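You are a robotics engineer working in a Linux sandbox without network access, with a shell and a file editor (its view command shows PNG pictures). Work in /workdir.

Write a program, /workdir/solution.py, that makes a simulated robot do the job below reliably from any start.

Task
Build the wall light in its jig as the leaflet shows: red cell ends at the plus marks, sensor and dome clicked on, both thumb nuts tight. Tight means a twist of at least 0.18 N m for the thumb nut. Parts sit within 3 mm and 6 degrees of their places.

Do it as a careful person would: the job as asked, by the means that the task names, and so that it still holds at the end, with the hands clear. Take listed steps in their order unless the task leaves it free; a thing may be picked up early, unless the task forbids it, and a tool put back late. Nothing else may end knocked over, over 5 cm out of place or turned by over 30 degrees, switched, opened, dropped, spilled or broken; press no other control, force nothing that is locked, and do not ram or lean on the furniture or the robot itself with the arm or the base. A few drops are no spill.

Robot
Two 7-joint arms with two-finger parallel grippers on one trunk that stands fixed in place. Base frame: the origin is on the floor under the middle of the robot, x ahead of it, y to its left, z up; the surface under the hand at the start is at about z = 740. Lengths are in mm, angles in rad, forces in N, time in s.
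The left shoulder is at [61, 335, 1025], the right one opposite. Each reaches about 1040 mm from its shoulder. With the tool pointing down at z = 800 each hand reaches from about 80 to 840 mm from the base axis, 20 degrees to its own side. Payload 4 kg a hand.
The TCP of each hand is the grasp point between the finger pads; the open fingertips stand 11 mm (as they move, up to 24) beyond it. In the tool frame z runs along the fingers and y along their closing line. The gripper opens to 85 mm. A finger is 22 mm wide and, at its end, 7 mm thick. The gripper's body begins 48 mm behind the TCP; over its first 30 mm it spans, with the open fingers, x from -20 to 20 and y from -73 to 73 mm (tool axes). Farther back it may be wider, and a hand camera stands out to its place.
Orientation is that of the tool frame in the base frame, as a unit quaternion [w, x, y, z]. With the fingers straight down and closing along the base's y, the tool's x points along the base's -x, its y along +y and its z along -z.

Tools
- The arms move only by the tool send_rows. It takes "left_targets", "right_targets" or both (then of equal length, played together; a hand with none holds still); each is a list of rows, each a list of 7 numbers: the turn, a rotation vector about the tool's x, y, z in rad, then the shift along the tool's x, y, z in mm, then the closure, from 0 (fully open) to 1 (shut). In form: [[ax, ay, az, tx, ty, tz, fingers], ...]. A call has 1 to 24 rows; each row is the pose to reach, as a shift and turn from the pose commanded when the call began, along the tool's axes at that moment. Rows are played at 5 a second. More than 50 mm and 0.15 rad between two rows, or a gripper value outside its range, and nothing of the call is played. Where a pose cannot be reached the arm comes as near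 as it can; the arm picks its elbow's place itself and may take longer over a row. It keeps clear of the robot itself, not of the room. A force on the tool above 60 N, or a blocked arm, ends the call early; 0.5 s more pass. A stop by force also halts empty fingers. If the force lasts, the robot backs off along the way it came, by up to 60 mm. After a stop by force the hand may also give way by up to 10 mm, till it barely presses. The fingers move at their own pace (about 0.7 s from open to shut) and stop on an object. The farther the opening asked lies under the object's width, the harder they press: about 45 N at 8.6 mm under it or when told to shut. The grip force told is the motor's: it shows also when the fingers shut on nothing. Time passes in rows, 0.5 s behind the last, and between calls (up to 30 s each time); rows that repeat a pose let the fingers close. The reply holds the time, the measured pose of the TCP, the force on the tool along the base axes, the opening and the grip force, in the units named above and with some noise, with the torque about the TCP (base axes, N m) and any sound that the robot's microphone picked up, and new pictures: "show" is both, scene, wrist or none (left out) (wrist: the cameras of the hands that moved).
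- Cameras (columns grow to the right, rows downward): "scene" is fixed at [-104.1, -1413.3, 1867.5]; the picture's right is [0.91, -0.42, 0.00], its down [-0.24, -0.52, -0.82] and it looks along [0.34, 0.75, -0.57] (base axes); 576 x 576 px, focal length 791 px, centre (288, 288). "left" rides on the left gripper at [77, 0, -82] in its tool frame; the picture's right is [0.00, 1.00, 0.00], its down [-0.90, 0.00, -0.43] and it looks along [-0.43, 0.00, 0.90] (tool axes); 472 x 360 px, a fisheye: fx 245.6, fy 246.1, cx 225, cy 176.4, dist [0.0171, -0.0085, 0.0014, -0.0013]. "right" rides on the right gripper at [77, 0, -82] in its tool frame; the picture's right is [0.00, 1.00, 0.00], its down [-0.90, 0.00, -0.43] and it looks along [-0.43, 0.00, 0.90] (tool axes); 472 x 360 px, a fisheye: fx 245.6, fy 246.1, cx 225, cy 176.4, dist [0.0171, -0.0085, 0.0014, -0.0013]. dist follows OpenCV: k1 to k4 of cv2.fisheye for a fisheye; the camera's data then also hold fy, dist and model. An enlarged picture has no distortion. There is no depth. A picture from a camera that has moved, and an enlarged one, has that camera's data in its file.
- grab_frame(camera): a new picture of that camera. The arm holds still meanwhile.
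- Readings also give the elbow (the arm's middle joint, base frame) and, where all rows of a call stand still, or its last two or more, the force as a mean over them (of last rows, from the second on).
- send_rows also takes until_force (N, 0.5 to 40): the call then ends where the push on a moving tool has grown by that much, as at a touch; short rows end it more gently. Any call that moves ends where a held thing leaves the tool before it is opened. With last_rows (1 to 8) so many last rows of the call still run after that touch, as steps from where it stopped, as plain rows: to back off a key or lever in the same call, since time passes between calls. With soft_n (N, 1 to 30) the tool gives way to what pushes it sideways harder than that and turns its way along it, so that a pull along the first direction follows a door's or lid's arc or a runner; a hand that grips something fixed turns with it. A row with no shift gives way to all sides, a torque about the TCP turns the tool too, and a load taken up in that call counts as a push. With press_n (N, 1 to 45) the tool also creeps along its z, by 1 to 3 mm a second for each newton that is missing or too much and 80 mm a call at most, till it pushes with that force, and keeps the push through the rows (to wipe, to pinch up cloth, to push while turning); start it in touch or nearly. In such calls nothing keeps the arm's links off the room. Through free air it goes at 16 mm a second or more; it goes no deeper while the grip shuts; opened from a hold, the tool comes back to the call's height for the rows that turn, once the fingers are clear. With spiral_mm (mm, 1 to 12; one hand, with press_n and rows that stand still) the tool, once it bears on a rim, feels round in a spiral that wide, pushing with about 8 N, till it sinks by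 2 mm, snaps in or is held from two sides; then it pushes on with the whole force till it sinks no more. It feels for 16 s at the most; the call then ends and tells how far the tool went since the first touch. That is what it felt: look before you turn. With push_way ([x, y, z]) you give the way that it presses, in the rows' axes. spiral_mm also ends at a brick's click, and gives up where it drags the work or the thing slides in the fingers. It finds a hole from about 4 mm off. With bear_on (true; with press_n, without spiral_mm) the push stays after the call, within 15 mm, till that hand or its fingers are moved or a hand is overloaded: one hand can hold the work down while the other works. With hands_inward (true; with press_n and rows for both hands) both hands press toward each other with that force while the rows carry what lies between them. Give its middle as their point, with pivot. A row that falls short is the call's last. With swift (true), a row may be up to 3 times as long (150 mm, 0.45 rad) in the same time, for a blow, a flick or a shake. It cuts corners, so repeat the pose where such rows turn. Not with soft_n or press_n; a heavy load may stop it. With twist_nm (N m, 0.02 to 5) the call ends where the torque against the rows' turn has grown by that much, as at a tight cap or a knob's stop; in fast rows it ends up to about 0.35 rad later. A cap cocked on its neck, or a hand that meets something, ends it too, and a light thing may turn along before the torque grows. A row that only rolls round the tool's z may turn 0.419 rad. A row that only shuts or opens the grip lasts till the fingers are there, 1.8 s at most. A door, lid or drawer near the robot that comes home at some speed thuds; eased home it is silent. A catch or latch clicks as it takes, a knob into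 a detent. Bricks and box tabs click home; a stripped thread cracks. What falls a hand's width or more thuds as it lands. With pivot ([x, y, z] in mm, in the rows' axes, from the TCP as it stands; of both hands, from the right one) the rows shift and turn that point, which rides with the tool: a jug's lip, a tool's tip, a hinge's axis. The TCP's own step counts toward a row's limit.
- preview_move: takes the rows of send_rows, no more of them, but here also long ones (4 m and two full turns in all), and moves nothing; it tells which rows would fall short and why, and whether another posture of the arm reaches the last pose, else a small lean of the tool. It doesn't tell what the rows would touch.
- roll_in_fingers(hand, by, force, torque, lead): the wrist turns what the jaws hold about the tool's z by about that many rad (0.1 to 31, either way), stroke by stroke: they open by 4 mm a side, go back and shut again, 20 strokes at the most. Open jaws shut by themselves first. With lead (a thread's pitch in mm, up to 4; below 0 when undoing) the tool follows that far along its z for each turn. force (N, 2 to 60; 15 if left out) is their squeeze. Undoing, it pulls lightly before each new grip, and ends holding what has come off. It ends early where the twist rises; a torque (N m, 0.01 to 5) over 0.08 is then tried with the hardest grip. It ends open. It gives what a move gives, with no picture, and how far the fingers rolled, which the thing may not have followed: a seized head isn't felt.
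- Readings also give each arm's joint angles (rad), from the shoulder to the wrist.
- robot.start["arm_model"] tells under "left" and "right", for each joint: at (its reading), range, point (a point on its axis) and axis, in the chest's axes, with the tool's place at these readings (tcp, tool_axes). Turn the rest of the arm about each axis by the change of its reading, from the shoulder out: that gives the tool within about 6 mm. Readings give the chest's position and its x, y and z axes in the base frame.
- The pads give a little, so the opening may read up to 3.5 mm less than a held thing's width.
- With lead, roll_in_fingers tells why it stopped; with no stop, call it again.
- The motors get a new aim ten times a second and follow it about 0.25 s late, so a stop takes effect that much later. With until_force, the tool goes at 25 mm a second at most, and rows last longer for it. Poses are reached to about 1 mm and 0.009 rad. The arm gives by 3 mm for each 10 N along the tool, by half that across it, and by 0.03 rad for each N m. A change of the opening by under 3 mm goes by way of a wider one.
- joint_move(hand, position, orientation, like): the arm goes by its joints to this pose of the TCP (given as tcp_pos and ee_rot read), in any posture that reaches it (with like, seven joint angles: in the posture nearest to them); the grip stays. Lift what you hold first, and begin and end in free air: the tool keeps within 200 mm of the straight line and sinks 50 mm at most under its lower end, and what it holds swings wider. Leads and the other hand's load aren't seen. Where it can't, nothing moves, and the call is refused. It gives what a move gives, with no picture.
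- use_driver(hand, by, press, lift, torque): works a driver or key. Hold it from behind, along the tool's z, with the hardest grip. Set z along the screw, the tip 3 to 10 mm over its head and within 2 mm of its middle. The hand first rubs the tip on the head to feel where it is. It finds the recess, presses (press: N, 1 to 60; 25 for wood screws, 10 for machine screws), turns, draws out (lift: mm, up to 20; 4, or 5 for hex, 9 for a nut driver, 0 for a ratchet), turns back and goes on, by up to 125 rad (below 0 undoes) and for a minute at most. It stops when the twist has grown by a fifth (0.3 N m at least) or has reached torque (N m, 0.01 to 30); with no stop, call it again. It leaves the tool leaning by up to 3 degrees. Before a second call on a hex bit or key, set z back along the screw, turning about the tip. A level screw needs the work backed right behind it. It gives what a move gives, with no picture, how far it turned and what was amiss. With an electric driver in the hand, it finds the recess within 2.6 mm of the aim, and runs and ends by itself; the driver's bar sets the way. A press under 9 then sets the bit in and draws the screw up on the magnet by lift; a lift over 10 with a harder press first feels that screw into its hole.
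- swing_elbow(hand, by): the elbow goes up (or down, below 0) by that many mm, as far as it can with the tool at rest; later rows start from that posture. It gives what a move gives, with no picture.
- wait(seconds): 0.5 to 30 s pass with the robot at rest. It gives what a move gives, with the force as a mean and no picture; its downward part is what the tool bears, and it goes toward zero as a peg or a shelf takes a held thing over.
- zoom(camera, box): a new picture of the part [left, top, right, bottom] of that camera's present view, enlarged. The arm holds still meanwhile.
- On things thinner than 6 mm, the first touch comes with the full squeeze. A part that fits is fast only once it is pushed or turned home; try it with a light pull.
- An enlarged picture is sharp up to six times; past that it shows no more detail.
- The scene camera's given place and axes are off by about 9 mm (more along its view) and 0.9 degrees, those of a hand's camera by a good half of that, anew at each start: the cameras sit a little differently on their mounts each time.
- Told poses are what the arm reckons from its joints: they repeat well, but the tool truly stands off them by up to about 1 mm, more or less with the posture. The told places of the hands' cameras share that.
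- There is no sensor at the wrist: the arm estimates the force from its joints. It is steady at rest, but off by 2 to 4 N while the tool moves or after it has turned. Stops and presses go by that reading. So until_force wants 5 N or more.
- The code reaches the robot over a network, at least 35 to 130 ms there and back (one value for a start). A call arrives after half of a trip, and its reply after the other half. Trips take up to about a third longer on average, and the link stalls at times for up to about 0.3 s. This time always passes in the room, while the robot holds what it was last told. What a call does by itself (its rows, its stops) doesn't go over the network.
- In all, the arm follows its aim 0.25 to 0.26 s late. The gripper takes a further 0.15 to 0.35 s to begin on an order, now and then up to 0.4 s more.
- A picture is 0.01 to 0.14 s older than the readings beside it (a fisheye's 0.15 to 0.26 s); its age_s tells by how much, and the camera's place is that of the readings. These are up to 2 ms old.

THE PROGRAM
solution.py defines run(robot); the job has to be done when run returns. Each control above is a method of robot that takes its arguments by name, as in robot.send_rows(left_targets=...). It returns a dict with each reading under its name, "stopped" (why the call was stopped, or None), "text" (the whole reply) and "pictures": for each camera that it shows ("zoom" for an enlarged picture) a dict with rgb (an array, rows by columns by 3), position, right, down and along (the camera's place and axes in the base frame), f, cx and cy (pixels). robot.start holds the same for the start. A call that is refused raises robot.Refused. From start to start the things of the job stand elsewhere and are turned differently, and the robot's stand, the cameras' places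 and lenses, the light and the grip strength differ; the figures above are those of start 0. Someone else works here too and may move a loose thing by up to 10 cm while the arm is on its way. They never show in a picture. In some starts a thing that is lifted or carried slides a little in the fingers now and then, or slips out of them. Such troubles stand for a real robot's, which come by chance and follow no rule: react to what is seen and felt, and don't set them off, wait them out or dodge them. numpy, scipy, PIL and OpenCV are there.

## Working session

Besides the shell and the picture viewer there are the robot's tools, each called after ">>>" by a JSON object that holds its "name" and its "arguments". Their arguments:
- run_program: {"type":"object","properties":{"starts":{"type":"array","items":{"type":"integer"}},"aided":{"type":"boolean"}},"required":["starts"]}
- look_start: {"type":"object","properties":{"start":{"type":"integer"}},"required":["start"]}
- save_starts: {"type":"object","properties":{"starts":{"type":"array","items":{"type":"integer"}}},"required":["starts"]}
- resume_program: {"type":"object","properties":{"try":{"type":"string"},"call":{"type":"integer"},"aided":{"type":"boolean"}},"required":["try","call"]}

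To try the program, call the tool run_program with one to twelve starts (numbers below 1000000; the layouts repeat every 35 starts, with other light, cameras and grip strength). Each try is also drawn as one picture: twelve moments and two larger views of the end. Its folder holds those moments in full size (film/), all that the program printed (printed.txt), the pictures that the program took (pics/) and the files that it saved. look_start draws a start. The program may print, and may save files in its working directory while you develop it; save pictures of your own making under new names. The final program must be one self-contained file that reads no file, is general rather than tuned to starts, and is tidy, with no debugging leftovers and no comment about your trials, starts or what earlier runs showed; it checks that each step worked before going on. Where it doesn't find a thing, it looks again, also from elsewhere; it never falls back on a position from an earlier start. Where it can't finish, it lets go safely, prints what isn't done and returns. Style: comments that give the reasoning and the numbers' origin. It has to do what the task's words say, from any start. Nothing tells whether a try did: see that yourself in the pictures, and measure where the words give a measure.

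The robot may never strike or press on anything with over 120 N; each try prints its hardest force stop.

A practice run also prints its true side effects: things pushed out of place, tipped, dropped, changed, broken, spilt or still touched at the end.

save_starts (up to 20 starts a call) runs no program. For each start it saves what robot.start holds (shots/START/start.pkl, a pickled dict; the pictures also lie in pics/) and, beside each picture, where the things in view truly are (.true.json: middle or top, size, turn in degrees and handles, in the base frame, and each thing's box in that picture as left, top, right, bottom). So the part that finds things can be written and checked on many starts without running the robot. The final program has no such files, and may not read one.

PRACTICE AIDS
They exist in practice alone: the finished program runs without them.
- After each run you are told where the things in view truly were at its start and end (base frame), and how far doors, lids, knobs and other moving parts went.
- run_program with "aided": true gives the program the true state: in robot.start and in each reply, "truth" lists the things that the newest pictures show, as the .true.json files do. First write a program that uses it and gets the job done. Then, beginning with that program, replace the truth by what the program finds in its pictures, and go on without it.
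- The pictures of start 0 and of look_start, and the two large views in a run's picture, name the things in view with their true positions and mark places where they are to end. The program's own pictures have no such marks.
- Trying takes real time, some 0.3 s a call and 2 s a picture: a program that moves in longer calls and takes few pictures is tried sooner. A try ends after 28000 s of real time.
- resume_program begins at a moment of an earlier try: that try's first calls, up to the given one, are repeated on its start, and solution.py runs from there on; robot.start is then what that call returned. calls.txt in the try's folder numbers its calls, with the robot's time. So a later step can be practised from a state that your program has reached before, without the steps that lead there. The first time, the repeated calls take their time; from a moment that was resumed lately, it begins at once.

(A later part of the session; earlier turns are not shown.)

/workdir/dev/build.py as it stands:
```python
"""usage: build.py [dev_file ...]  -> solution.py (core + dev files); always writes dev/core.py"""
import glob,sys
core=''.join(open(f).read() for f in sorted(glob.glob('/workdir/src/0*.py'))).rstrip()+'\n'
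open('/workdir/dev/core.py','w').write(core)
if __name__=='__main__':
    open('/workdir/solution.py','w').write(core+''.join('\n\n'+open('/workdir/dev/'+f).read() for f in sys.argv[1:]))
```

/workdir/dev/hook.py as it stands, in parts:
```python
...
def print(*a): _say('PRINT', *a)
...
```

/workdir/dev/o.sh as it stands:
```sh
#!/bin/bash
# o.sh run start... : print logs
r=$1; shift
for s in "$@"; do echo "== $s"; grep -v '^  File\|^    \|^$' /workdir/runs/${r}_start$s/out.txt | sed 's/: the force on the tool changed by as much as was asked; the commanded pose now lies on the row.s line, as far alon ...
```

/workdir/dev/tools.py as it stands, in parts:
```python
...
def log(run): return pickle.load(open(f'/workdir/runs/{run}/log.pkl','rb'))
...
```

```bash
cd /workdir; cat src/08_job.py; cd dev; cat hook.py fast.py s.sh r.sh ed.py
```

```text
# ----------------------------------------------------------------------------------------- the job

class Step(typing.NamedTuple):
    """A part, and where it sits on its carrier. `clicks` is how many parts are clicked on once it is."""
    kind: Kind
    carrier: Kind
    x: float
    z: float
    clicks: int = 0


STEPS = [Step(CASE, JIG, 0, 0),
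         Step(BOARD, CASE, 104.8, 4), *[Step(CELL, CASE, x, 4) for x in BAYS],
         Step(STRIP, CASE, 0, 25),
         Step(SENSOR, STRIP, 0, 1.6, 1),
         *[Step(CUP, STRIP, x, 1.6) for x in sorted(LEDS)],
         *[Step(LENS, STRIP, x, 9.6) for x in (-65, 65)],
         Step(HOOD, STRIP, 0, -13),
         Step(DOME, HOOD, 0, 37, 2), *[Step(NUT, HOOD, x, 37) for x in STUDS]]
PITCH = 0.8  # of an M5 thread


class Job(Bench):
    def __init__(self, robot):
        super().__init__(robot)
        self.done, self.tight = {}, set()
        self.trail = []  # where the part in hand has been
        self.disturbed = False  # whether something may have fallen on the lamp

    def seat(self, step):
        return self.carrier(step.carrier).pose @ flat(step.x, 0, step.z)

    def sits(self, thing, step):
        """Whether a thing is in its seat, with a margin to the 3 mm and 6 degrees asked, and fast if it has to be."""
        if thing.kind is not step.kind or self.call.clicks < step.clicks or step.kind is NUT and step not in self.tight:
            return False
        off = inv(nearest_alike(step.kind, self.seat(step), thing.pose)) @ thing.pose
        return norm(off[:2, 3]) < 2.5 and abs(off[2, 3]) < 2.5 and norm(turn_of(off)) < 0.085

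    # ---- taking a part

    def free_spot(self, thing):
        """Poses on an empty bit of the mat in front of the jig, which both arms reach with ease."""
        kind, jig = thing.kind, self.carrier(JIG)
        yaws = (np.pi / 2, -np.pi / 2) if kind.radius > 100 else np.arange(12) * np.pi / 6
        spots = Chart((340, -160), np.array((jig.middle[0] - 100, 140)), 10).points(self.table).reshape(-1, 3)
        outline = np.concatenate([apply(flat(yaw=yaw), kind.shape.edges[::15, 0]) for yaw in yaws])[:, :2]
        others = cKDTree(np.concatenate([other.points[:, :2] for other in self.fixed + self.loose if other is not thing]))
        room = others.query(spots[:, None, :2] + outline)[0].min(1)
        spot = spots[np.argmax(np.minimum(room, 50) - norm(spots - thing.middle, axis=1) / 50 - abs(spots[:, 1]) / 40)]
        return [flat(*spot, yaw) for yaw in yaws]

    def choose(self, step):
        """The thing to take next, how, and where to put it down if it can't go straight to its seat.
        What has fallen on the jig comes first."""
        strays = [thing for thing in self.loose if self.carrier(JIG).covers(thing.middle)]
        things = sorted(strays, key=lambda thing: thing.points[:, 2].max())[-1:]
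        options = []
        for stop_over in (False, True):
            for thing in things or [thing for thing in self.loose if thing.kind is step.kind]:
                if stop_over:
                    seats = self.free_spot(thing)
                elif thing.kind is step.kind and tilt_of(thing.pose) < 0.35:
                    seats = alike(step.kind, self.seat(step))
                else:
                    continue
                spot = seats[0][:3, 3]
                plan = plan_grip(self.arms, thing, self.relief(thing.middle, thing), seats, self.relief(spot, thing), stop_over)
                if plan:
                    doubt, detour = 10 * ramp(thing.score, 1.6, 1.2), 6 + 100 * (norm(spot - thing.middle) < 40)
                    options.append((plan.cost + doubt + detour * stop_over, thing, plan, seats if stop_over else None))
            if any(option[0] < (8 if step.kind.radius < 100 else 30) for option in options):
                break
        return min(options, key=lambda option: option[0], default=[None] * 4)[1:]

    def inspect(self, thing, plan):
        """Look at a thing from above its grip. True if it lies as planned."""
        arm, kind = plan.arm, thing.kind
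        self.clear_of(arm)
        arm.asked = plan.opening
        arm.travel(raised(plan.hand, HOVER), self.table + 115)
        planned = thing.pose = plan.hand @ plan.hold.before
        view = arm.zoom(thing.points, 14)
        if tilt_of(planned) > 0.03 and kind is not CELL:
            spread, spans = (2, 2, 2, 0.03, 0.03, 0.03), (3, 3, 3, 0, 0, 0)
        else:  # from afar the turn of the two square parts is unsure, and a cell may lie askew on its rack
            turn = np.pi / kind.ways if kind in (BOARD, SENSOR) else 6 / kind.radius * bool(kind.ways)
            spread = (9, 9, 4, 0, 0.1, turn) if kind is CELL else (9, 9, 1, 0.003, 0.003, turn)
            spans = (10, 10, 0, 0, 0, turn)
        at, match = self.measure(view, thing, spread, spans)
        if match < 0.7:
            raise Failed(f'the {kind.name} is not where it was seen')
        thing.pose, thing.score = at, 2.5
        return norm(apply(at, kind.corners) - apply(planned, kind.corners), axis=1).max() < 7

    def pick(self, thing, plan):
        arm, kind, hold = plan.arm, thing.kind, plan.hold
        hand = thing.pose @ inv(hold.before)
        if not close(arm.aim, hand, np.inf, 0.1):
            arm.move(raised(hand, HOVER - 15))
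        flat_strip = kind is STRIP and thing.pose[2, 3] < self.table + 3
        if arm.lower(hand, 9, past=2.0 * flat_strip) > 3:
            arm.shunned.append(hand)
            raise Failed(f'the fingers met something above the {kind.name}')
        arm.set_opening(hold.width - 9)  # the full squeeze
        if abs(arm.width - hold.width) > 4.5:
            arm.shunned.append(hand)
            raise Failed(f'the fingers closed to {arm.width:.0f} mm where the {kind.name} was')
        stray = inv(arm.pose) @ hand
        thing.pose = arm.pose @ flat(y=-stray[1, 3]) @ stray @ hold.after  # the fingers centre it
        if tilt_of(thing.pose) < 0.35:
            spread = (2, 0.5, 0.4, 0.005 * (kind is not CELL), 0.005, 0.03 * bool(kind.ways))
            spans = (5, 1, 0, 0, 0, 0) if hold.proper and hold.span == hold.width else (9, 5, 0, 0, 0, 5 / kind.radius)
            thing.pose, match = self.measure(arm.zoom(thing.points, 6), thing, spread, spans)
            if match < 0.55:
                raise Failed(f'the {kind.name} does not show between the fingers as it should')
        arm.load, arm.held = thing, inv(arm.pose) @ thing.pose

    def carry(self, arm, goal, descend=True):
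        """Take the load to a goal, or to as low above it as is safe from all sides."""
        poses = plan_carry(arm, goal, self.relief(arm.pose[:3, 3] / 2 + goal[:3, 3] / 2, arm.load, 700))
        if descend or poses[-1][2, 3] < goal[2, 3]:
            poses += plumb(poses[-1], goal[2, 3])
        try:
            arm.go(poses)
        finally:
            reached = np.argmin([norm(at[:3, 3] - arm.pose[:3, 3]) for at in poses])
            self.trail += [(at @ arm.held)[:3, 3] for at in poses[:reached + 1]]
            arm.load.pose = arm.pose @ arm.held

    def put_down(self, arm, spots):
        thing, spot = arm.load, spots[0][:3, 3]
        _, hand = plan_setting(arm, thing.kind, arm.held, arm.width, arm.pose, spots, self.relief(spot, thing))
        self.carry(arm, raised(hand, 20))
        arm.lower(hand, 6, past=1)
        thing.pose = hand @ arm.held
        arm.let_go()
        if tilt_of(thing.pose) < 0.6:  # from there it falls on its foot
            thing.pose = flat(*thing.pose[:2, 3], self.table, yaw_of(thing.pose))
        else:
            self.loose.remove(thing)
            self.search_for(thing.kind, [spot])

    # ---- seating a part

    def aim(self, arm, step):
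        """Bring the part near its seat and measure both from one spot, so that the errors of arm and camera
        cancel. Gives the hand's pose that seats the part."""
        thing, kind, carrier = arm.load, step.kind, self.carrier(step.carrier)
        seat = self.seat(step)
        _, hand = plan_setting(arm, kind, arm.held, arm.width, arm.pose, alike(kind, seat), self.relief(seat[:3, 3], thing))
        above = raised(hand, GRIPS[kind].entry + 20)
        spot = apply(seat, [(x, y, 0) for x in np.linspace(-1, 1, 15) * (kind.radius + 10) for y in (-27, 27)])
        if kind.radius > 40:  # a long part would hide its seat, so it is held to one side
            sides = [flat((100 if kind is HOOD else 85) * side, -kind.radius / 3 * np.sign(hand[1, 0])) @ above for side in BOTH]
            self.carry(arm, min(sides, key=lambda at: arm.strain(at) + abs(at[0, 3] - arm.pose[0, 3]) / 100), False)
            views = [arm.zoom(thing.points, 6), arm.zoom(spot, 15)]
        else:
            self.carry(arm, above)
            views = [arm.zoom(np.r_[thing.points, spot], 4)]
        self.check_hold(arm, views[0])
        at, match = self.measure(views[-1], carrier, (2, 2, 1, 0.002, 0.002, 0.01), (3, 3, 1, 0, 0, 0))
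        if match < 0.6:
            raise Failed(f'the {carrier.kind.name} does not show as it should')
        carrier.pose = flat(*at[:3, 3], yaw_of(at))
        seat = at @ flat(step.x, 0, step.z)
        if kind is NUT:  # the stud has play in the hood's hole
            seat = fit(views, STUD.shape, seat, (0.7, 0.7, 0.2, 0, 0, 0), (1.5, 1.5, 0, 0, 0, 0), [(NUT.shape, thing.pose)])[0]
        return nearest_alike(kind, seat, thing.pose) @ inv(arm.held)

    def check_hold(self, arm, view):
        """Measure the part in the hand anew. Its depth and pitch show poorly, so they are kept unless it has slid."""
        thing, kind = arm.load, arm.load.kind
        roll, turn = kind is not CELL, 0.03 * bool(kind.ways)
        level = pose(turn=(0, 0, yaw_of(inv(arm.held)))) if not kind.ways else np.eye(4)
        thing.pose = arm.pose @ arm.held @ level
        kept, match = self.measure(view, thing, (1, 0.5, 0.3, 0.005 * roll, 0.005, turn), None)
        slid, better = self.measure(view, thing, (5, 1, 5, 0.05 * roll, 0.2, turn), (6, 1, 6, 0, 8 / (kind.radius + 15), 0))
        if max(match, better) < 0.55:
            raise Failed(f'the {kind.name} does not show in the hand as it should')
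        thing.pose = slid if better > match + 0.08 else kept
        arm.held = inv(arm.pose) @ thing.pose

    def insert(self, arm, step, hand, radius):
        """Lower the part into its seat. Where it catches on a rim, lift it a little and try round about."""
        arm.move(raised(hand, arm.aim[2, 3] - hand[2, 3]))
        allowed = 8 if step.kind is NUT else 1.7  # a nut slides down the stud's tip to 6 mm above the hood
        for x, y, _ in [(0, 0, 0), (0, 0, 0), *disc(2 * radius, 0, n=6)[[0, 3, 1, 4, 2, 5]]]:
            goal = flat(x, y) @ hand
            if arm.aim[2, 3] - hand[2, 3] < GRIPS[step.kind].entry + 10:
                arm.move(raised(goal, arm.pose[2, 3] - hand[2, 3] + 2.5))
            gap = arm.lower(goal, 9 if step.clicks else 7, past=5 if step.clicks else 2)
            if arm.empty or (self.call.clicks >= step.clicks if step.clicks else gap < allowed):
                return True
        return False

    def screw(self, arm, step):
        """Run the nut down till it is tight, which takes some 38 rad. Then add a margin, as far as the pads hold."""
        arm.load = None  # from here on it must not be lifted: the lamp would come with it
        self.tight.discard(step)
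        for _ in range(6):
            why = arm.roll(31, torque=0.21, lead=PITCH)
            if 'twist' in why:
                arm.roll(0.4, torque=0.3)
                self.tight.add(step)
                return
            if 'nothing' in why:
                break
        raise Failed(f"the nut did not come tight: {why or 'it turns on and on'}")

    def look_at_seat(self, arm, thing, step):
        """Measure a part and its carrier in one close-up. True if the part shows there."""
        kind, carrier = step.kind, self.carrier(step.carrier)
        view = arm.zoom(thing.points, 18)
        at, match = self.measure(view, carrier, (1.5, 1.5, 1, 0.002, 0.002, 0.008), (2, 2, 0, 0, 0, 0))
        if match > 0.8:
            carrier.pose = flat(*at[:3, 3], yaw_of(at))
        spread = (2, 2, 1, 0.03 * (kind is not CELL), 0.03, 0.05 * bool(kind.ways))
        thing.pose, match = self.measure(view, thing, spread, (2, 2, 0, 0, 0, 0))
        return match > 0.65

    def place(self, arm, step):
        thing, seat = arm.load, self.seat(step)
        if step.kind is NUT and close(thing.pose, seat, 8, np.inf):  # it is on its thread, and may be cocked
            arm.load = None
            arm.roll(-np.pi)
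        elif not any(self.insert(arm, step, self.aim(arm, step), radius) for radius in (0.8, 1.6)):
            raise Failed(f'the {step.kind.name} does not go into its seat')
        self.trail.append(seat[:3, 3])
        thing.pose = arm.pose @ arm.held
        if step.kind is NUT and not (arm.load and arm.empty):
            self.screw(arm, step)
            thing.pose = self.seat(step)
        arm.let_go()
        if not self.look_at_seat(arm, thing, step):
            raise Failed(f'the {step.kind.name} does not show in its seat')

    # ---- mishaps

    def recover(self, arm, thing):
        """Set down what is still in the hand, or else look for it."""
        self.disturbed |= any(self.carrier(JIG).covers(spot, thing.kind.radius) for spot in self.trail[1:])
        if arm.load and not arm.empty:
            with contextlib.suppress(Failed):
                self.put_down(arm, self.free_spot(thing))
                return
        arm.let_go()
        self.loose.remove(thing)
        self.search_for(thing.kind, self.trail)

    def undo(self, step):
        """Count a part as loose again, with all that lies on it."""
        thing = self.done[step]
        for other in STEPS[STEPS.index(step):]:
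            upper = self.done.get(other)
            if upper and (upper.covers(thing.middle) or thing.covers(upper.middle)):
                if other in self.tight or self.call.clicks >= other.clicks > 0:
                    raise Stuck(f'the {step.kind.name} is out of place, and the {other.kind.name} is already fast')
                self.fixed.remove(upper)
                self.loose.append(self.done.pop(other))

    def review(self):
        """After a fall on the lamp, see whether the parts that lie open are still in their seats."""
        self.disturbed = False
        for step, thing in list(self.done.items()):
            above = [self.done[other] for other in STEPS[STEPS.index(step) + 1:] if other in self.done]
            if step.kind in (BOARD, CELL, CUP, LENS) and not any(other.covers(thing.middle) for other in above):
                thing.pose = nearest_alike(step.kind, self.seat(step), thing.pose)
                if not (self.look_at_seat(self.look_down(thing.middle), thing, step) and self.sits(thing, step)):
                    print(f'A {step.kind.name} has left its seat.')
                    self.undo(step)
                    self.loose.remove(thing)
                    self.search_for(step.kind, [thing.middle])

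    def attempt(self, step):
        """Move one thing, toward getting this step done."""
        if self.disturbed and not any(self.carrier(JIG).covers(thing.middle) for thing in self.loose):
            self.review()
            return
        thing, plan, spots = self.choose(step)
        if not thing:
            self.loose = [thing for thing in self.loose if thing.kind is not step.kind]
            self.search_for(step.kind, [])
            return
        self.trail = [thing.middle]
        try:
            if self.inspect(thing, plan):
                self.pick(thing, plan)
                if spots:
                    self.put_down(plan.arm, spots)
                else:
                    self.place(plan.arm, step)
        except Failed as trouble:
            print(f'Trying again: {trouble}.')
            self.recover(plan.arm, thing)

    def next_step(self):
        for step in STEPS:
            if step in self.done and self.call.clicks < step.clicks:
                print(f'The {step.kind.name} has popped off.')
                self.undo(step)
            if step not in self.done:
                thing = next((thing for thing in self.loose if self.sits(thing, step)), None)
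                if not thing:
                    return step
                self.loose.remove(thing)
                self.fixed.append(thing)
                self.done[step] = thing
        return None

    def build(self):
        self.survey()
        tries = dict.fromkeys(STEPS, 0)
        while step := self.next_step():
            tries[step] += 1
            if tries[step] > 14:
                raise Stuck(f'the {step.kind.name} would not go in place')
            self.attempt(step)

    def withdraw(self):
        for arm in self.arms:
            with contextlib.suppress(Failed, Stuck):
                if arm.load:
                    self.put_down(arm, self.free_spot(arm.load))
            with contextlib.suppress(Failed):
                self.park(arm)


def run(robot):
    job = Job(robot)
    try:
        job.build()
        print('The wall light is built.')
    except (Failed, Stuck) as trouble:
        print(f'Giving up: {trouble}. Not done:', ', '.join(step.kind.name for step in STEPS if step not in job.done))
    job.withdraw()
# ======== development logging (not part of the final program)
import pickle as _pk, time as _time, traceback as _tb, builtins as _bi, os as _os
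np.set_printoptions(suppress=True, precision=2, linewidth=220)
_out = open('out.txt', 'w'); _V = []; _F = []; _N = [0, 0.0]; _R = []
def _say(*a): _bi.print(f'[{_N[0]} {_N[1]:.0f}]', *a, file=_out, flush=True)
def print(*a): _say('PRINT', *a)
def _six(T): return f'{T[:3,3].round(2)} {(turn_of(T)*1000).round().astype(int)}'
class _Robot:
    def __init__(s, r): s._r = r; s.start = r.start; s.Refused = r.Refused
    def __getattr__(s, n):
        f = getattr(s._r, n)
        def g(**k):
            _N[0] += 1; r = f(**k); _R.append((n, k, r)); _N[1] = r.get('time', _N[1]) or _N[1]
            ex = [l for l in r['text'].split('\n') if l and not l.startswith(('time', 'left_', 'right_', 'chest', 'left joints allow', 'right joints allow'))]
            if ex and n not in ('zoom', 'grab_frame') and not k.get('show'): _say('   >', n, {a: b for a, b in k.items() if 'targets' not in a and a != 'push_way'}, ' / '.join(ex)[:400])
            return r
        return g
def _wrap(obj, name, after=None, before=None):
    f = obj[name] if isinstance(obj, dict) else getattr(obj, name, None)
    if f is None: return
    def g(*a, **k):
        b = before(*a, **k) if before else None
        r = f(*a, **k)
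        if after: after(r, b, *a, **k)
        return r
    obj.__setitem__(name, g) if isinstance(obj, dict) else setattr(obj, name, g)
def _view(v, b, arm, pic): v.id = len(_V); _V.append(dict(pic=pic, hand=v.hand, width=v.width, mount=arm.mount, side=arm.side, call=_N[0]))
_wrap(Arm, 'view', _view)
def _state(job): return [(t.kind.name, t.pose, t in job.fixed) for t in job.fixed + job.loose]
def _meas(r, g, job, view, thing, spread, spans=None):
    _F.append(dict(view=view.id, kind=thing.kind.name, guess=g, at=r[0], match=r[1], spread=spread, spans=spans, others=[(t.kind.name, t.pose) for t in job.fixed + job.loose if t is not thing]))
    _say(f'  fit#{len(_F)-1} v{view.id} {thing.kind.name} m={r[1]:.2f} d={_six(inv(g) @ r[0])} z={r[0][2,3]:.1f}')
_wrap(Job, 'measure', _meas, lambda job, view, thing, *a, **k: thing.pose)
_wrap(Job, 'pick', lambda r, b, job, t, p: _say(f'  gripped w={p.arm.width} dheld={_six(inv(p.hold.after) @ p.arm.held)} F={p.arm.force}'))
_wrap(Job, 'inspect', None, lambda job, t, p: _say(f'PICK {t.kind.name} {t.middle.round()} tilt={np.degrees(tilt_of(t.pose)):.0f} {p.arm.side} cost={p.cost:.1f} open={p.opening:.0f} lean={np.degrees(lean_and_yaw(inv(p.hold.after))[0]).round()} yaw={np.degrees(lean_and_yaw(p.hand)[1]):.0f}'))
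_wrap(Job, 'survey', lambda r, b, job: (_say('SURVEY', round(job.table, 1), ' '.join(f'{t.kind.name.split()[-1]}({t.middle[0]:.0f},{t.middle[1]:.0f}){t.score:.1f}' for t in job.fixed + job.loose))))
_wrap(Arm, 'lower', lambda r, b, arm, goal, *a, **k: _say(f'  lowered err={(arm.pose[:3,3]-goal[:3,3]).round(1)} {(turn_of(arm.pose @ inv(goal))*1000).round().astype(int)} F={arm.force}'))
_wrap(Arm, 'roll', lambda r, b, arm, *a, **k: _say(f'  rolled d={(arm.pose[:3,3]-b).round(1)} F={arm.force} T={_R[-1][2][arm.side+"_torque"]}'), lambda arm, *a, **k: arm.pose[:3, 3])
_wrap(Job, 'insert', lambda r, b, job, arm, step, *a: _say(f'INSERT {step.kind.name} ok={r} calls={_N[0]-b}'), lambda *a: _N[0])
_wrap(Job, 'check_hold', lambda r, b, job, arm, v: _say(f'  hold d={_six(inv(nearest_alike(arm.load.kind, b, arm.held)) @ arm.held)}'), lambda job, arm, v: arm.held)
_wrap(Job, 'put_down', None, lambda job, arm, spots: _say('PUTDOWN', spots[0][:3, 3].round()))
_wrap(Job, 'look_at_seat', lambda r, b, job, arm, t, step: _say(f'SEAT {t.kind.name} shows={r} sits={job.sits(t, step)} off={_six(inv(nearest_alike(t.kind, job.seat(step), t.pose)) @ t.pose)}'))
_X = []
def _exam(r, b, job, kind, spot):
    _X.append(dict(views=[len(_V) - 2, len(_V) - 1], kind=kind.name, spot=spot, things=_state(job), table=job.table, at=r and r.pose, truth=_R[-1][2].get('truth')))
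    _say(f'EXAMINE#{len(_X)-1} v{len(_V)-1} {kind.name} {spot.round()} ->', r and f'{r.middle.round(1)} tilt={np.degrees(tilt_of(r.pose)):.0f} m={r.score-1:.2f}', f'cpu={_time.process_time()-b:.0f}')
_wrap(Job, 'examine', _exam, lambda *a: _time.process_time())
_S = {}; _ALL = list(STEPS)
def _snap(job, step, *a):
    k = _ALL.index(step); things = job.fixed + job.loose
    _say(f'STEP {k} {step.kind.name}')
    _S[_N[0]] = dict(things=_state(job), scores=[t.score for t in things], done={_ALL.index(s): things.index(t) for s, t in job.done.items()}, clicks=job.call.clicks, tight=[_ALL.index(s) for s in job.tight], arms=[(a.mount, a.asked) for a in job.arms], table=job.table, room=job.room_map)
_wrap(Job, 'attempt', None, _snap)
_wrap(Arm, 'lift_elbow', lambda r, b, arm: _N[0] > b[0] and _say('  elbow', b[1], '->', arm.elbow), lambda arm: (_N[0], arm.elbow))
RESUME = None  # (run, call number in out.txt)
def _restore(job, snap):
    kinds = {k.name: k for k in KIT}
    job.table, job.room_map, job.call.clicks, job.tight = snap['table'], snap['room'], snap['clicks'], {_ALL[k] for k in snap['tight']}
    for a, s in zip(job.arms, snap['arms']): a.mount, a.asked = s
    for (n, p, fx), sc in zip(snap['things'], snap['scores']): (job.fixed if fx else job.loose).append(Thing(kinds[n], p, sc))
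    job.done = {_ALL[k]: job.fixed[i] for k, i in snap['done'].items()}
_run = run
def run(robot):
    t0 = _time.time()
    try:
        if RESUME:
            Job.survey = lambda job: _restore(job, _pk.load(open(f'/workdir/runs/{RESUME[0]}/log.pkl', 'rb'))['snaps'][RESUME[1]])
        _run(_Robot(robot))
    except Exception:
        _say(_tb.format_exc())
    finally:
        _say('END real', round(_time.time() - t0), 'cpu', round(_time.process_time())); _pk.dump(dict(views=_V, fits=_F, snaps=_S, calls=_R, start=robot.start, exams=_X), open('log.pkl', 'wb'))
# dev only: leave the nuts on their studs unscrewed
def _screw(job, arm, step): arm.load = None; job.tight.add(step)
Job.screw = _screw
_seat = Job.seat
Job.seat = lambda job, step: raised(_seat(job, step), 5.2 * (step in job.tight))
#!/bin/bash
for d in /workdir/runs/$1_start*; do echo "== ${d##*start}"; grep -E 'PRINT|EXAMINE|PUTDOWN|END|Error|sits=False|ok=False|calls=([5-9]|[1-9][0-9])|FAULT|thud|pop|crack' $d/out.txt | sed 's/; the commanded pose.*//' | cut -c1-${3:-170} | head -${2:-25}; done
#!/bin/bash
./o.sh $1 $2 | awk -F'[][ ]' -v a=$3 -v b=$4 '$2>=a && $2<=b' | grep -v "TOUCH$" | sed 's/; the commanded pose.*//; s/  */ /g; s/reflector //; s/lamp strip/strip/; s/back case/case/; s/thumb //' | cut -c1-190
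import glob
def sub(n,*pairs):
    p=glob.glob(f'/workdir/src/0{n}_*.py')[0] if isinstance(n,int) else n; s=open(p).read()
    for a,b in zip(pairs[::2],pairs[1::2]):
        assert s.count(a)==1,(n,s.count(a),a); s=s.replace(a,b)
    open(p,'w').write(s)
def between(n,a,b,new):
    p=glob.glob(f'/workdir/src/0{n}_*.py')[0]; s=open(p).read()
    assert s.count(a)==1,(n,a); i=s.index(a); j=s.index(b,i+1) if b else len(s)
    open(p,'w').write(s[:i]+new+s[j:])
```

```bash
cd /workdir/dev; ./r.sh 020 34 0 70 | grep -v "stops so far" | tail -50
```

```text
[19 38] STEP 1 driver board
[19 38] PICK driver board [831. 381. 748.] tilt=0 left cost=4.9 open=32 lean=[17. -0. 0.] yaw=6
[21 43] fit#7 v15 driver board m=1.83 d=[-1.58 0.61 -0.86] [ 0 0 18] z=738.2
[22 46] lowered err=[-0. 0. 0.1] [-2 2 -2] F=[-1.9 1.3 0.5]
[24 48] fit#8 v16 driver board m=1.88 d=[ 0.49 -0.09 -0.21] [-1 2 -4] z=738.0
[24 48] gripped w=14.0 dheld=[ 0.41 0. -0.15] [ 1 4 -2] F=[-1.7 1.4 0.4]
[24 48] PUTDOWN [430. 10. 740.]
[27 58] lowered err=[ 0.5 0.1 -1.4] [-1 2 1] F=[ 0.3 -1.1 1.2]
[29 61] STEP 1 driver board
[29 61] PICK driver board [430. 10. 749.] tilt=0 right cost=5.1 open=32 lean=[-0. -0. 0.] yaw=90
[32 69] fit#9 v17 driver board m=2.10 d=[-0.03 -0.77 -0.76] [0 0 4] z=739.2
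[33 73] lowered err=[ 0.5 -0.1 -0.5] [-3 0 -4] F=[ 1.3 -0.3 -0.1]
[35 74] fit#10 v18 driver board m=1.54 d=[0.13 0.1 0.03] [ 0 0 -1] z=739.3
[35 74] gripped w=14.0 dheld=[0.39 0.09 0.45] [ 0 -3 3] F=[ 1.1 -0.6 -0.5]
[37 78] fit#11 v19 driver board m=1.67 d=[-0.26 0.05 0.02] [ 0 0 -3] z=790.7
[37 78] fit#12 v19 driver board m=1.92 d=[ 0.21 0.04 -0.47] [-13 -86 4] z=790.2
[37 78] hold d=[ 0.21 0.04 -0.47] [-13 -86 4]
[37 78] fit#13 v19 case m=1.96 d=[-0.76 -0.02 -0.24] [0 0 0] z=745.0
[39 82] lowered err=[0.2 0.4 0.5] [-2 -2 4] F=[-1.8 -1.9 4.5]
[39 82] INSERT driver board ok=True calls=2
[42 85] fit#14 v20 case m=2.16 d=[-0.12 -0.04 0.63] [0 0 2] z=745.6
[42 85] fit#15 v20 driver board m=2.10 d=[ 0.14 -0.08 -0.74] [ 1 -1 -9] z=749.0
[42 85] SEAT driver board shows=True sits=True off=[ 0.4 -0.16 -0.61] [ 2 4 -7]
[42 85] STEP 2 cell
[42 85] PICK cell [557. 313. 750.] tilt=0 left cost=2.3 open=36 lean=[-0. -0. 0.] yaw=-0
[45 93] fit#16 v21 cell m=1.28 d=[ 1. -0.24 2.85] [ 0 -24 2] z=743.4
[46 97] lowered err=[-0.2 -0.3 -0.7] [0 2 0] F=[-0.8 2. 0.4]
[48 98] fit#17 v22 cell m=1.20 d=[-0.2 -0.19 0.05] [0 2 1] z=743.5
[48 98] gripped w=17.9 dheld=[-0.06 -0.19 0.45] [0 0 1] F=[-1.6 1.9 0.4]
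[49 102] > send_rows {} left hand out of reach, approached as far as the arm can: row 16 (row 16: joint 1 at its end (1 is at the shoulder); short by 22.0 mm and 0.087 rad)
[50 103] > swing_elbow {'hand': 'left', 'by': 192.44278810181368} left hand out of reach, approached as far as the arm can: row 1
[50 103] elbow [ 470. 350.8 1119.1] -> [ 469.9 350.8 1120. ]
[50 103] PRINT Trying again: the left arm did not arrive: it fell short.
[50 103] PUTDOWN [420. 20. 740.]
[51 106] > send_rows {} left hand out of reach, approached as far as the arm can: row 3 (row 3: joint 1 at its end (1 is at the shoulder); short by 20.0 mm and 0.035 rad)
[52 107] > swing_elbow {'hand': 'left', 'by': 191.8014388931408} left hand out of reach, approached as far as the arm can: row 1
[52 107] elbow [ 470.2 350. 1120. ] -> [ 470.2 350. 1120. ]
[55 111] > send_rows {'swift': True} left hand out of reach, approached as far as the arm can: row 3 (row 3: joint 1 at its end (1 is at the shoulder); short by 38.0 mm and 0.07 rad)
[56 112] > swing_elbow {'hand': 'left', 'by': 179.01092274565326} left hand out of reach, approached as far as the arm can: row 1
[56 112] elbow [ 457.1 351.1 1164. ] -> [ 449.1 348.9 1184.1]
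[58 117] elbow [ 381.1 500.1 1237.1] -> [ 259.9 352.9 1394.9]
[61 122] > swing_elbow {'hand': 'left', 'by': 120.63224322372798} left hand out of reach, approached as far as the arm can: row 1
[61 122] elbow [ 422.1 348. 1238.1] -> [ 422. 348.1 1238.9]
[64 125] EXAMINE#0 v25 cell [505. 63. 748.] -> [512.9 40. 749.1] tilt=0 m=0.72 cpu=3
[64 125] STEP 2 cell
[65 130] > send_rows {'swift': True} left hand out of reach, approached as far as the arm can: row 2 (row 2: joint 1 at its end (1 is at the shoulder); short by 13.0 mm and 0.0 rad)
[66 131] > swing_elbow {'hand': 'left', 'by': 128.2565216596579} left hand out of reach, approached as far as the arm can: row 1
[66 131] elbow [ 429. 348. 1226.] -> [ 427. 348.2 1229.9]
[66 131] PRINT Giving up: the left arm did not arrive: it fell short. Not done: cell, cell, cell, strip, sensor, cup, reflector cup, reflector cup, reflector cup, reflector cup, reflector cu
[67 135] END real 211 cpu 21
```

```bash
cd /workdir/dev; ./s.sh 020 40 | sed -n '/== 26/,/== 34/p'; cat t.py | head -60; cat tr.py sv.py
```

```text
== 26
[26 50] PUTDOWN [460. 110. 740.]
[97 171] INSERT lamp strip ok=True calls=10
[194 335] INSERT reflector cup ok=True calls=10
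[197 338] SEAT reflector cup shows=True sits=False off=[ 4.21 -0.21 -0.9 ] [ 0 -2  0]
[221 372] INSERT reflector cup ok=False calls=16
[239 394] INSERT reflector cup ok=False calls=16
[239 394] PRINT Trying again: the reflector cup does not go into its seat.
[239 394] PUTDOWN [470.   0. 740.]
[245 405] PRINT A reflector cup has left its seat.
[251 411] EXAMINE#0 v73 reflector cup [582. 230. 778.] -> [582.  235.7 779.7] tilt=0 m=0.93 cpu=2
[253 415] SEAT reflector cup shows=False sits=False off=[ 2.26  1.42 -0.11] [-5  1  0]
[253 415] PRINT A reflector cup has left its seat.
[259 422] EXAMINE#1 v77 reflector cup [582. 201. 779.] -> [583.4 203.7 780.7] tilt=6 m=0.91 cpu=2
[261 425] PRINT A reflector cup has left its seat.
[267 432] EXAMINE#2 v81 reflector cup [583. 170. 778.] -> [582.8 172.1 780.6] tilt=0 m=0.98 cpu=2
[341 564] SEAT hood shows=True sits=False off=[ 0.38  0.22 -2.82] [ 2 -2  0]
[358 599] PRINT Trying again: the dome is not where it was seen.
[366 610] EXAMINE#3 v115 dome [ 545. -234.  749.] -> [ 545.8 -234.8  749.4] tilt=0 m=0.86 cpu=1
[389 644] INSERT dome ok=False calls=16
[407 668] INSERT dome ok=False calls=16
[407 668] PRINT Trying again: the dome does not go into its seat.
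[407 668] PUTDOWN [470.   0. 740.]
[430 713] PRINT Trying again: the thumb nut does not show between the fingers as it should.
[439 726] EXAMINE#4 v128 thumb nut [ 570. -334.  748.] -> [ 571.3 -332.2  747.3] tilt=0 m=0.79 cpu=2
[441 731] PRINT Trying again: the thumb nut is not where it was seen.
[449 742] EXAMINE#5 v132 thumb nut [ 572. -331.  747.] -> [ 571.8 -332.   747.3] tilt=0 m=0.96 cpu=1
[451 746] PRINT Trying again: the thumb nut is not where it was seen.
[459 756] EXAMINE#6 v136 thumb nut [ 570. -333.  747.] -> [ 571.7 -332.3  747.3] tilt=0 m=0.82 cpu=2
[461 761] PRINT Trying again: the thumb nut is not where it was seen.
[469 771] EXAMINE#7 v140 thumb nut [ 572. -332.  747.] -> [ 571.5 -332.4  747.3] tilt=0 m=0.88 cpu=2
[488 800] INSERT thumb nut ok=True calls=12
[497 817] PRINT Trying again: the thumb nut does not show between the fingers as it should.
[505 828] EXAMINE#8 v149 thumb nut [757. 537. 748.] -> [756.1 536.6 747.3] tilt=0 m=0.77 cpu=2
[510 838] PUTDOWN [470.   0. 740.]
[527 870] PRINT The wall light is built.
[528 874] END real 1464 cpu 56
== 34
import build
from core import *
import core, pickle, time, sys, json
from tools import log, truth, mont
np.set_printoptions(suppress=True, precision=3, linewidth=200)
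S12=(0,1,3,6,9,10,13,18,23,26,27,32)
def oldview(d,m=None): return View(d,pose(d['tp'],d['tR']),d['w'],NOM if m is None else m)
def draw(v,items,scale=1,crop=None):
    im=cv2.resize(np.ascontiguousarray(v.rgb[:,:,::-1]).astype(np.uint8),None,fx=scale,fy=scale,interpolation=cv2.INTER_CUBIC)
    for k,(sh,at,*cov) in enumerate(items):
        e=v.outline(sh,at,*cov)
        for u in (v.project(apply(at,e[:,0]))+.5)*scale-.5:
            if 0<=u[0]<im.shape[1]-1 and 0<=u[1]<im.shape[0]-1: im[int(round(u[1])),int(round(u[0]))]=[(255,0,255),(0,255,255),(0,0,255)][k%3]
    return im
NOM=pose([77,0,-82],Rotation.from_matrix(np.array([[0,1,0],[-.903,0,-.43],[-.43,0,.903]]).T).as_matrix())
def padfix(d): return mount_from_pads(oldview(d))
KINDS={k.name:k for k in KIT}
def vw(L,i,mount=None):
    d=L['views'][i]; return View(d['pic'],d['hand'],d['width'],d['mount'] if mount is None else mount)
def covers_of(f):
    j=Job.__new__(Job); j.fixed=[Thing(KINDS[n],p) for n,p in f['others']]; j.loose=[]; return j.covers(Thing(KINDS[f['kind']],f['guess']))
def showviews(run,ids,cols=4,scale=1,out='/workdir/tmp/m.png',marks=True):
    L=log(run); ims=[]
    for i in ids: ims.append(draw(vw(L,i),[(KINDS[f['kind']].shape,f['at'],covers_of(f)) for f in L['fits'] if f['view']==i and marks],scale))
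    mont(ims,cols,out,1,[str(i) for i in ids])
class Replay:
    class Refused(Exception): pass
    def __init__(s,run): L=log(run); s.start=L['start']; s.calls=list(L['calls'])
    def __getattr__(s,n):
        def g(**k):
            m,_,r=s.calls.pop(0); assert m==n,(m,n); return r
        return g
from tools import log
import sys
L=log(sys.argv[1]); a,b=map(int,sys.argv[2:4]); last={}
for i in range(a,b+1):
    n,k,r=L['calls'][i-1]; o=[]
    for t in r.get('truth',[]):
        if any(w in t['name'] for w in sys.argv[4:]):
            s=f"{t['name'].split()[-1]}{[int(x) for x in t['centre']]}y{t['yaw']:.0f}t{t.get('tilt')}"
            if s not in last: o.append(s); last[s]=1
    if o: print(i,' '.join(o))
from t import *
a=sys.argv; ids=[]
for x in a[4:]:
    ids+=list(range(int(x.split('-')[0]),int(x.split('-')[-1])+1))
showviews(a[1],ids,int(a[2]),abs(float(a[3])),marks=float(a[3])>0)
```

```bash
cd /workdir/dev; python - <<'E'
from t import *
L=log('020_start34')
print(L['start']['arm_model']['left']['range'])
for i,(n,k,r) in enumerate(L['calls'],1):
    if n in('zoom',) : continue
    if 'left_targets' in k or k.get('hand')=='left':
        print(i,n,np.array(r['left_tcp_pos']).round(),np.array(r['left_joint angles']).round(2),np.array(r['left_elbow']).round())
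E
```

```text
[[-3.05433, 3.05433], [-2.19911, 2.19911], [-3.05433, 3.05433], [0.03491, 2.53073], [-3.05433, 3.05433], [-2.04204, 2.04204], [-3.05433, 3.05433]]
1 send_rows [400. 300. 990.] [-0.18  0.16 -0.31  1.88  0.06  1.11  2.75] [ 123.  347. 1440.]
4 send_rows [670. 410. 960.] [-0.12  0.81  0.04  0.92 -0.03  1.42  1.85] [ 361.  371. 1316.]
5 send_rows [670. 170. 960.] [ 0.24  0.86 -0.03  0.81  0.03  1.48  1.64] [ 371.  258. 1299.]
7 send_rows [696. 219. 815.] [ 0.19  1.01  0.06  0.97 -0.05  1.17  1.4 ] [ 411.  267. 1249.]
9 send_rows [696. 220. 761.] [ 0.19  1.08  0.05  1.   -0.05  1.06  1.4 ] [ 425.  265. 1223.]
10 send_rows [696. 220. 761.] [ 0.19  1.08  0.05  1.   -0.05  1.07  1.4 ] [ 425.  265. 1223.]
12 send_rows [668.  85. 809.] [ 0.4   1.04  0.06  0.92 -0.06  1.18  1.23] [ 397.  192. 1237.]
15 send_rows [583.  39. 809.] [ 0.53  0.91  0.05  1.22 -0.05  1.02  1.1 ] [ 348.  167. 1284.]
16 send_rows [583.  38. 771.] [ 0.53  0.96  0.05  1.24 -0.05  0.94  1.1 ] [ 361.  160. 1265.]
17 send_rows [583.  38. 770.] [ 0.53  0.96  0.05  1.24 -0.05  0.94  1.1 ] [ 361.  160. 1265.]
18 send_rows [583.  38. 815.] [ 0.53  0.9   0.04  1.21 -0.04  1.03  1.09] [ 347.  169. 1287.]
20 send_rows [824. 381. 826.] [ 0.07  1.11  0.4   0.78 -0.42  1.    0.14] [ 438.  310. 1209.]
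22 send_rows [825. 382. 771.] [ 0.07  1.18  0.39  0.82 -0.43  0.9   0.13] [ 449.  310. 1184.]
23 send_rows [825. 382. 770.] [ 0.07  1.18  0.39  0.82 -0.43  0.9   0.13] [ 449.  310. 1183.]
25 send_rows [424. 217. 795.] [ 0.61  0.52  0.28  2.35 -0.74  0.02  0.31] [ 235.  214. 1390.]
26 send_rows [424.  11. 792.] [ 1.39  0.78  0.79  1.96 -0.75  0.46 -0.16] [ 122.   37. 1320.]
27 send_rows [424.  11. 771.] [ 1.34  0.81  0.72  1.97 -0.79  0.4  -0.13] [ 138.   32. 1312.]
28 send_rows [424.  10. 771.] [ 1.34  0.81  0.72  1.97 -0.79  0.4  -0.13] [ 138.   33. 1312.]
29 send_rows [424.  11. 816.] [ 1.43  0.74  0.86  1.95 -0.72  0.52 -0.17] [ 109.   45. 1331.]
30 send_rows [299. 410. 980.] [ 1.18 -0.33  1.22  2.17  0.34  1.12  1.07] [  19.  454. 1425.]
44 send_rows [557. 312. 823.] [ 2.73 -0.79  2.47  1.66  0.6   0.91 -0.49] [ 339.  434. 1323.]
46 send_rows [557. 313. 770.] [ 2.73 -0.88  2.49  1.71  0.73  0.78 -0.59] [ 363.  443. 1295.]
47 send_rows [557. 313. 770.] [ 2.73 -0.88  2.49  1.71  0.73  0.78 -0.59] [ 362.  443. 1295.]
49 send_rows [511.  40. 792.] [ 3.06 -1.36  1.66  1.54  1.36  1.5  -0.23] [ 470.  351. 1119.]
50 swing_elbow [511.  40. 792.] [ 3.06 -1.36  1.66  1.54  1.36  1.49 -0.23] [ 470.  351. 1120.]
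51 send_rows [507.  39. 791.] [ 3.06 -1.36  1.66  1.55  1.36  1.49 -0.25] [ 470.  350. 1120.]
52 swing_elbow [507.  39. 791.] [ 3.06 -1.36  1.66  1.55  1.36  1.49 -0.25] [ 470.  350. 1120.]
53 send_rows [507.  39. 791.] [ 3.06 -1.36  1.66  1.55  1.36  1.49 -0.25] [ 470.  350. 1120.]
54 send_rows [507.  38. 836.] [ 3.06 -1.29  1.62  1.52  1.3   1.54 -0.23] [ 462.  349. 1148.]
55 send_rows [509.  39. 864.] [ 3.06 -1.25  1.59  1.49  1.25  1.57 -0.22] [ 457.  351. 1164.]
56 swing_elbow [509.  39. 864.] [ 3.06 -1.2   1.66  1.49  1.2   1.51 -0.2 ] [ 449.  349. 1184.]
57 send_rows [499. 209. 941.] [ 2.62 -1.06  1.49  1.67  1.06  1.6  -0.13] [ 381.  500. 1237.]
58 swing_elbow [499. 210. 941.] [ 2.94 -0.51  2.51  1.66  0.34  1.09  0.52] [ 260.  353. 1395.]
60 send_rows [527.  51. 940.] [ 3.06 -1.05  1.69  1.33  1.04  1.59 -0.7 ] [ 422.  348. 1238.]
61 swing_elbow [527.  51. 940.] [ 3.06 -1.05  1.69  1.33  1.04  1.59 -0.7 ] [ 422.  348. 1239.]
63 send_rows [517.  84. 940.] [ 3.02 -0.83  2.    1.43  0.76  1.35 -2.1 ] [ 367.  354. 1312.]
65 send_rows [537.  53. 940.] [ 3.06 -1.09  1.65  1.3   1.09  1.62 -2.26] [ 429.  348. 1226.]
66 swing_elbow [537.  53. 940.] [ 3.06 -1.08  1.67  1.3   1.07  1.61 -2.25] [ 427.  348. 1230.]
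67 send_rows [331. 348. 974.] [ 2.28 -1.29  0.78  2.14  0.87  2.01 -0.65] [ 329.  631. 1145.]
```

```bash
cd /workdir/dev; ./r.sh 020 26 82 200 | grep -v "stops so far" | grep -E "STEP|strip m=|case m=|SEAT|lowered|PICK" | cut -c1-140 | head -90
```

```text
[82 151] lowered err=[-0.2 -0.1 -0.7] [-3 0 -3] F=[-1.3 0.2 0.3]
[84 153] fit#38 v34 strip m=1.92 d=[0.23 0.01 0.02] [ 0 2 -2] z=751.9
[87 156] fit#39 v35 strip m=1.88 d=[-0.02 0.01 -0.01] [0 1 0] z=828.0
[87 156] fit#40 v35 strip m=1.89 d=[-0.02 0.02 -0. ] [3 3 0] z=828.0
[87 156] fit#41 v36 case m=1.71 d=[ 0.16 -0.13 -0.09] [ 0 -1 0] z=746.3
[89 161] lowered err=[ 0.6 -0.4 14.6] [10 -1 -3] F=[-2.7 0.7 -0.6]
[91 163] lowered err=[ 0.1 -0.1 13.2] [-1 1 -3] F=[1.6 2.1 1.3]
[93 166] lowered err=[ 0.4 -0.5 10.5] [ 9 3 -3] F=[0.9 0.6 3.6]
[95 168] lowered err=[ 0. -0.1 7. ] [-8 0 -3] F=[0.6 0.1 0.8]
[97 171] lowered err=[ 0.6 -0.3 0.6] [-19 -3 -3] F=[-2.7 0.5 2.6]
[100 174] fit#42 v37 case m=2.41 d=[-0.64 0.14 -0.29] [ 0 0 -4] z=746.0
[100 174] fit#43 v37 strip m=1.88 d=[ 0.15 -0.39 -0.85] [-5 18 -1] z=771.0
[100 174] SEAT strip shows=True sits=True off=[0.53 0.54 0.01] [-2 -2 0]
[100 174] STEP 6 sensor
[100 174] PICK sensor [700. 638. 749.] tilt=0 left cost=2.2 open=38 lean=[-0. -6. 0.] yaw=33
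[103 182] lowered err=[ 0. -0.4 0.2] [ 1 0 -3] F=[0.6 1.9 0.1]
[108 190] fit#48 v40 strip m=1.72 d=[ 0.04 0.49 -0.04] [ 0 0 -1] z=771.0
[110 194] lowered err=[-0.3 -0.4 -0.1] [4 4 3] F=[-1.7 1.4 3.7]
[113 196] fit#49 v41 strip m=1.58 d=[0.38 0.29 0.24] [ 0 0 -1] z=771.2
[113 196] SEAT sensor shows=True sits=True off=[0.02 0.04 0.32] [ -6 -18 10]
[113 196] STEP 7 cup
[113 196] PICK cup [448. 17. 746.] tilt=0 left cost=0.9 open=45 lean=[-0. -0. 0.] yaw=0
[116 204] lowered err=[ 0.6 -0.7 -0. ] [ 4 -4 4] F=[-0.2 1.7 1.7]
[120 210] fit#55 v44 strip m=1.46 d=[-0.32 0.08 0.06] [ 0 0 -1] z=771.3
[122 214] lowered err=[ 0.2 -0. -0.4] [-4 1 -3] F=[-0.4 0.1 4.2]
[125 216] fit#56 v45 strip m=1.59 d=[-0.08 -0.21 -0.25] [ 0 0 -1] z=771.0
[125 216] SEAT cup shows=True sits=True off=[ 0.05 -0.43 -0.35] [-2 2 0]
[125 216] STEP 8 cup
[125 216] PICK cup [406. -41. 748.] tilt=0 left cost=1.5 open=45 lean=[-0. -0. 0.] yaw=45
[128 224] lowered err=[ 0.5 -0.3 -0.5] [ 4 -3 3] F=[ 1.1 -2.1 1. ]
[132 231] fit#62 v48 strip m=1.38 d=[ 0.42 0.16 -0.03] [0 0 3] z=771.0
[134 234] lowered err=[ 0.2 -0.2 0.1] [ 0 -1 0] F=[-0.8 -1. 3. ]
[137 237] fit#63 v49 strip m=1.95 d=[-0.25 0.25 -0.36] [0 0 1] z=770.6
[137 237] SEAT cup shows=True sits=True off=[-0.13 -0.04 0.1 ] [-5 2 0]
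[137 237] STEP 9 cup
[137 237] PICK cup [349. -77. 748.] tilt=0 left cost=1.8 open=45 lean=[-0. -0. 0.] yaw=75
[140 245] lowered err=[ 0.4 -0.1 -0.5] [-1 5 4] F=[-1. -0.8 0.2]
[144 251] fit#69 v52 strip m=1.66 d=[-0.3 -0.07 -0.09] [0 0 1] z=770.5
[146 254] lowered err=[0.1 0. 0.4] [-3 -4 0] F=[-2.2 -0.5 4. ]
[149 257] fit#70 v53 strip m=1.86 d=[ 0.25 -0.17 0.09] [0 0 0] z=770.6
[149 257] SEAT cup shows=True sits=True off=[ 0.11 -0.4 0.11] [-5 5 0]
[149 257] STEP 10 cup
[149 257] PICK cup [ 707. -297. 748.] tilt=0 right cost=1.2 open=45 lean=[-0. -0. 0.] yaw=75
[154 272] lowered err=[-0.2 -0.6 0.2] [-1 -3 1] F=[-0.1 -0.3 -0.9]
[159 280] fit#76 v56 strip m=1.45 d=[-0.7 -1. -1.18] [ 0 0 -6] z=769.5
[161 284] lowered err=[-0.2 0. -1.6] [-1 -1 -2] F=[0.1 0.4 1.5]
[164 287] fit#77 v57 strip m=1.75 d=[ 0.33 -0. -1.02] [ 0 0 -3] z=768.4
[164 287] SEAT cup shows=True sits=True off=[ 0.11 0.03 -0.76] [-2 2 0]
[164 287] STEP 11 cup
[164 287] PICK cup [ 623. -124. 748.] tilt=0 right cost=1.4 open=45 lean=[-0. -0. 0.] yaw=30
[167 294] lowered err=[-0. -0.5 -0.2] [-3 4 2] F=[-0.6 0.5 -1.4]
[171 300] fit#83 v60 strip m=1.40 d=[ 0.25 0.54 -0.39] [0 0 0] z=768.0
[173 303] lowered err=[ 0.2 -0.1 0.1] [-1 -1 0] F=[ 1.1 -0.4 4.3]
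[176 306] fit#84 v61 strip m=2.02 d=[-0.02 -0.75 -0.26] [0 0 0] z=767.8
[176 306] SEAT cup shows=True sits=True off=[ 0.08 -0.19 0.09] [ 0 -1 0]
[176 306] STEP 12 cup
[176 306] PICK cup [ 785. -113. 748.] tilt=0 right cost=3.6 open=45 lean=[ -0. -11. 0.] yaw=15
[179 313] lowered err=[-0.1 -0.1 -0.1] [-2 -2 0] F=[-0.6 0.3 0.1]
[184 321] fit#90 v64 strip m=1.76 d=[ 2.97 -1.86 0.59] [ 0 0 -2] z=768.4
[186 325] lowered err=[0.1 0.9 3.6] [ 2 -7 3] F=[ 0.1 -1. 0.7]
[188 327] lowered err=[0.8 1.2 3.5] [ 6 -11 2] F=[-1. 0.6 0.9]
[190 330] lowered err=[1.7 1.8 3.9] [ 5 -1 3] F=[-0.5 -0.2 1.3]
[192 332] lowered err=[1.3 1.9 3.8] [ 5 -1 3] F=[-1.1 0.1 1.4]
[194 335] lowered err=[ 1.2 1.9 -0.1] [3 0 3] F=[ 0.5 -1. 3.5]
[197 338] fit#91 v65 strip m=1.73 d=[1.72 0.9 0.13] [0 0 1] z=768.5
[197 338] SEAT cup shows=True sits=False off=[ 4.21 -0.21 -0.9 ] [ 0 -2 0]
[197 338] STEP 12 cup
[197 338] PICK cup [582. 43. 777.] tilt=0 left cost=0.5 open=45 lean=[-0. -0. 0.] yaw=-75
```

```bash
cd /workdir/dev; python sv.py 020_start26 2 1.3 60,61,64,65 2>&1 | tail -1; python sv.py 020_start26 2 1.3 60 61 64 65; python tr.py 020_start26 100 200 strip case
```

```text
ValueError: invalid literal for int() with base 10: '60,61,64,65'
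100 case[583, 140, 777]y-90t0 strip[584, 140, 774]y-90t0
110 case[584, 140, 777]y-90t0 strip[584, 140, 775]y-90t2
161 strip[584, 141, 774]y-90t0
194 strip[583, 140, 774]y-90t0
195 strip[582, 140, 774]y-90t0
```

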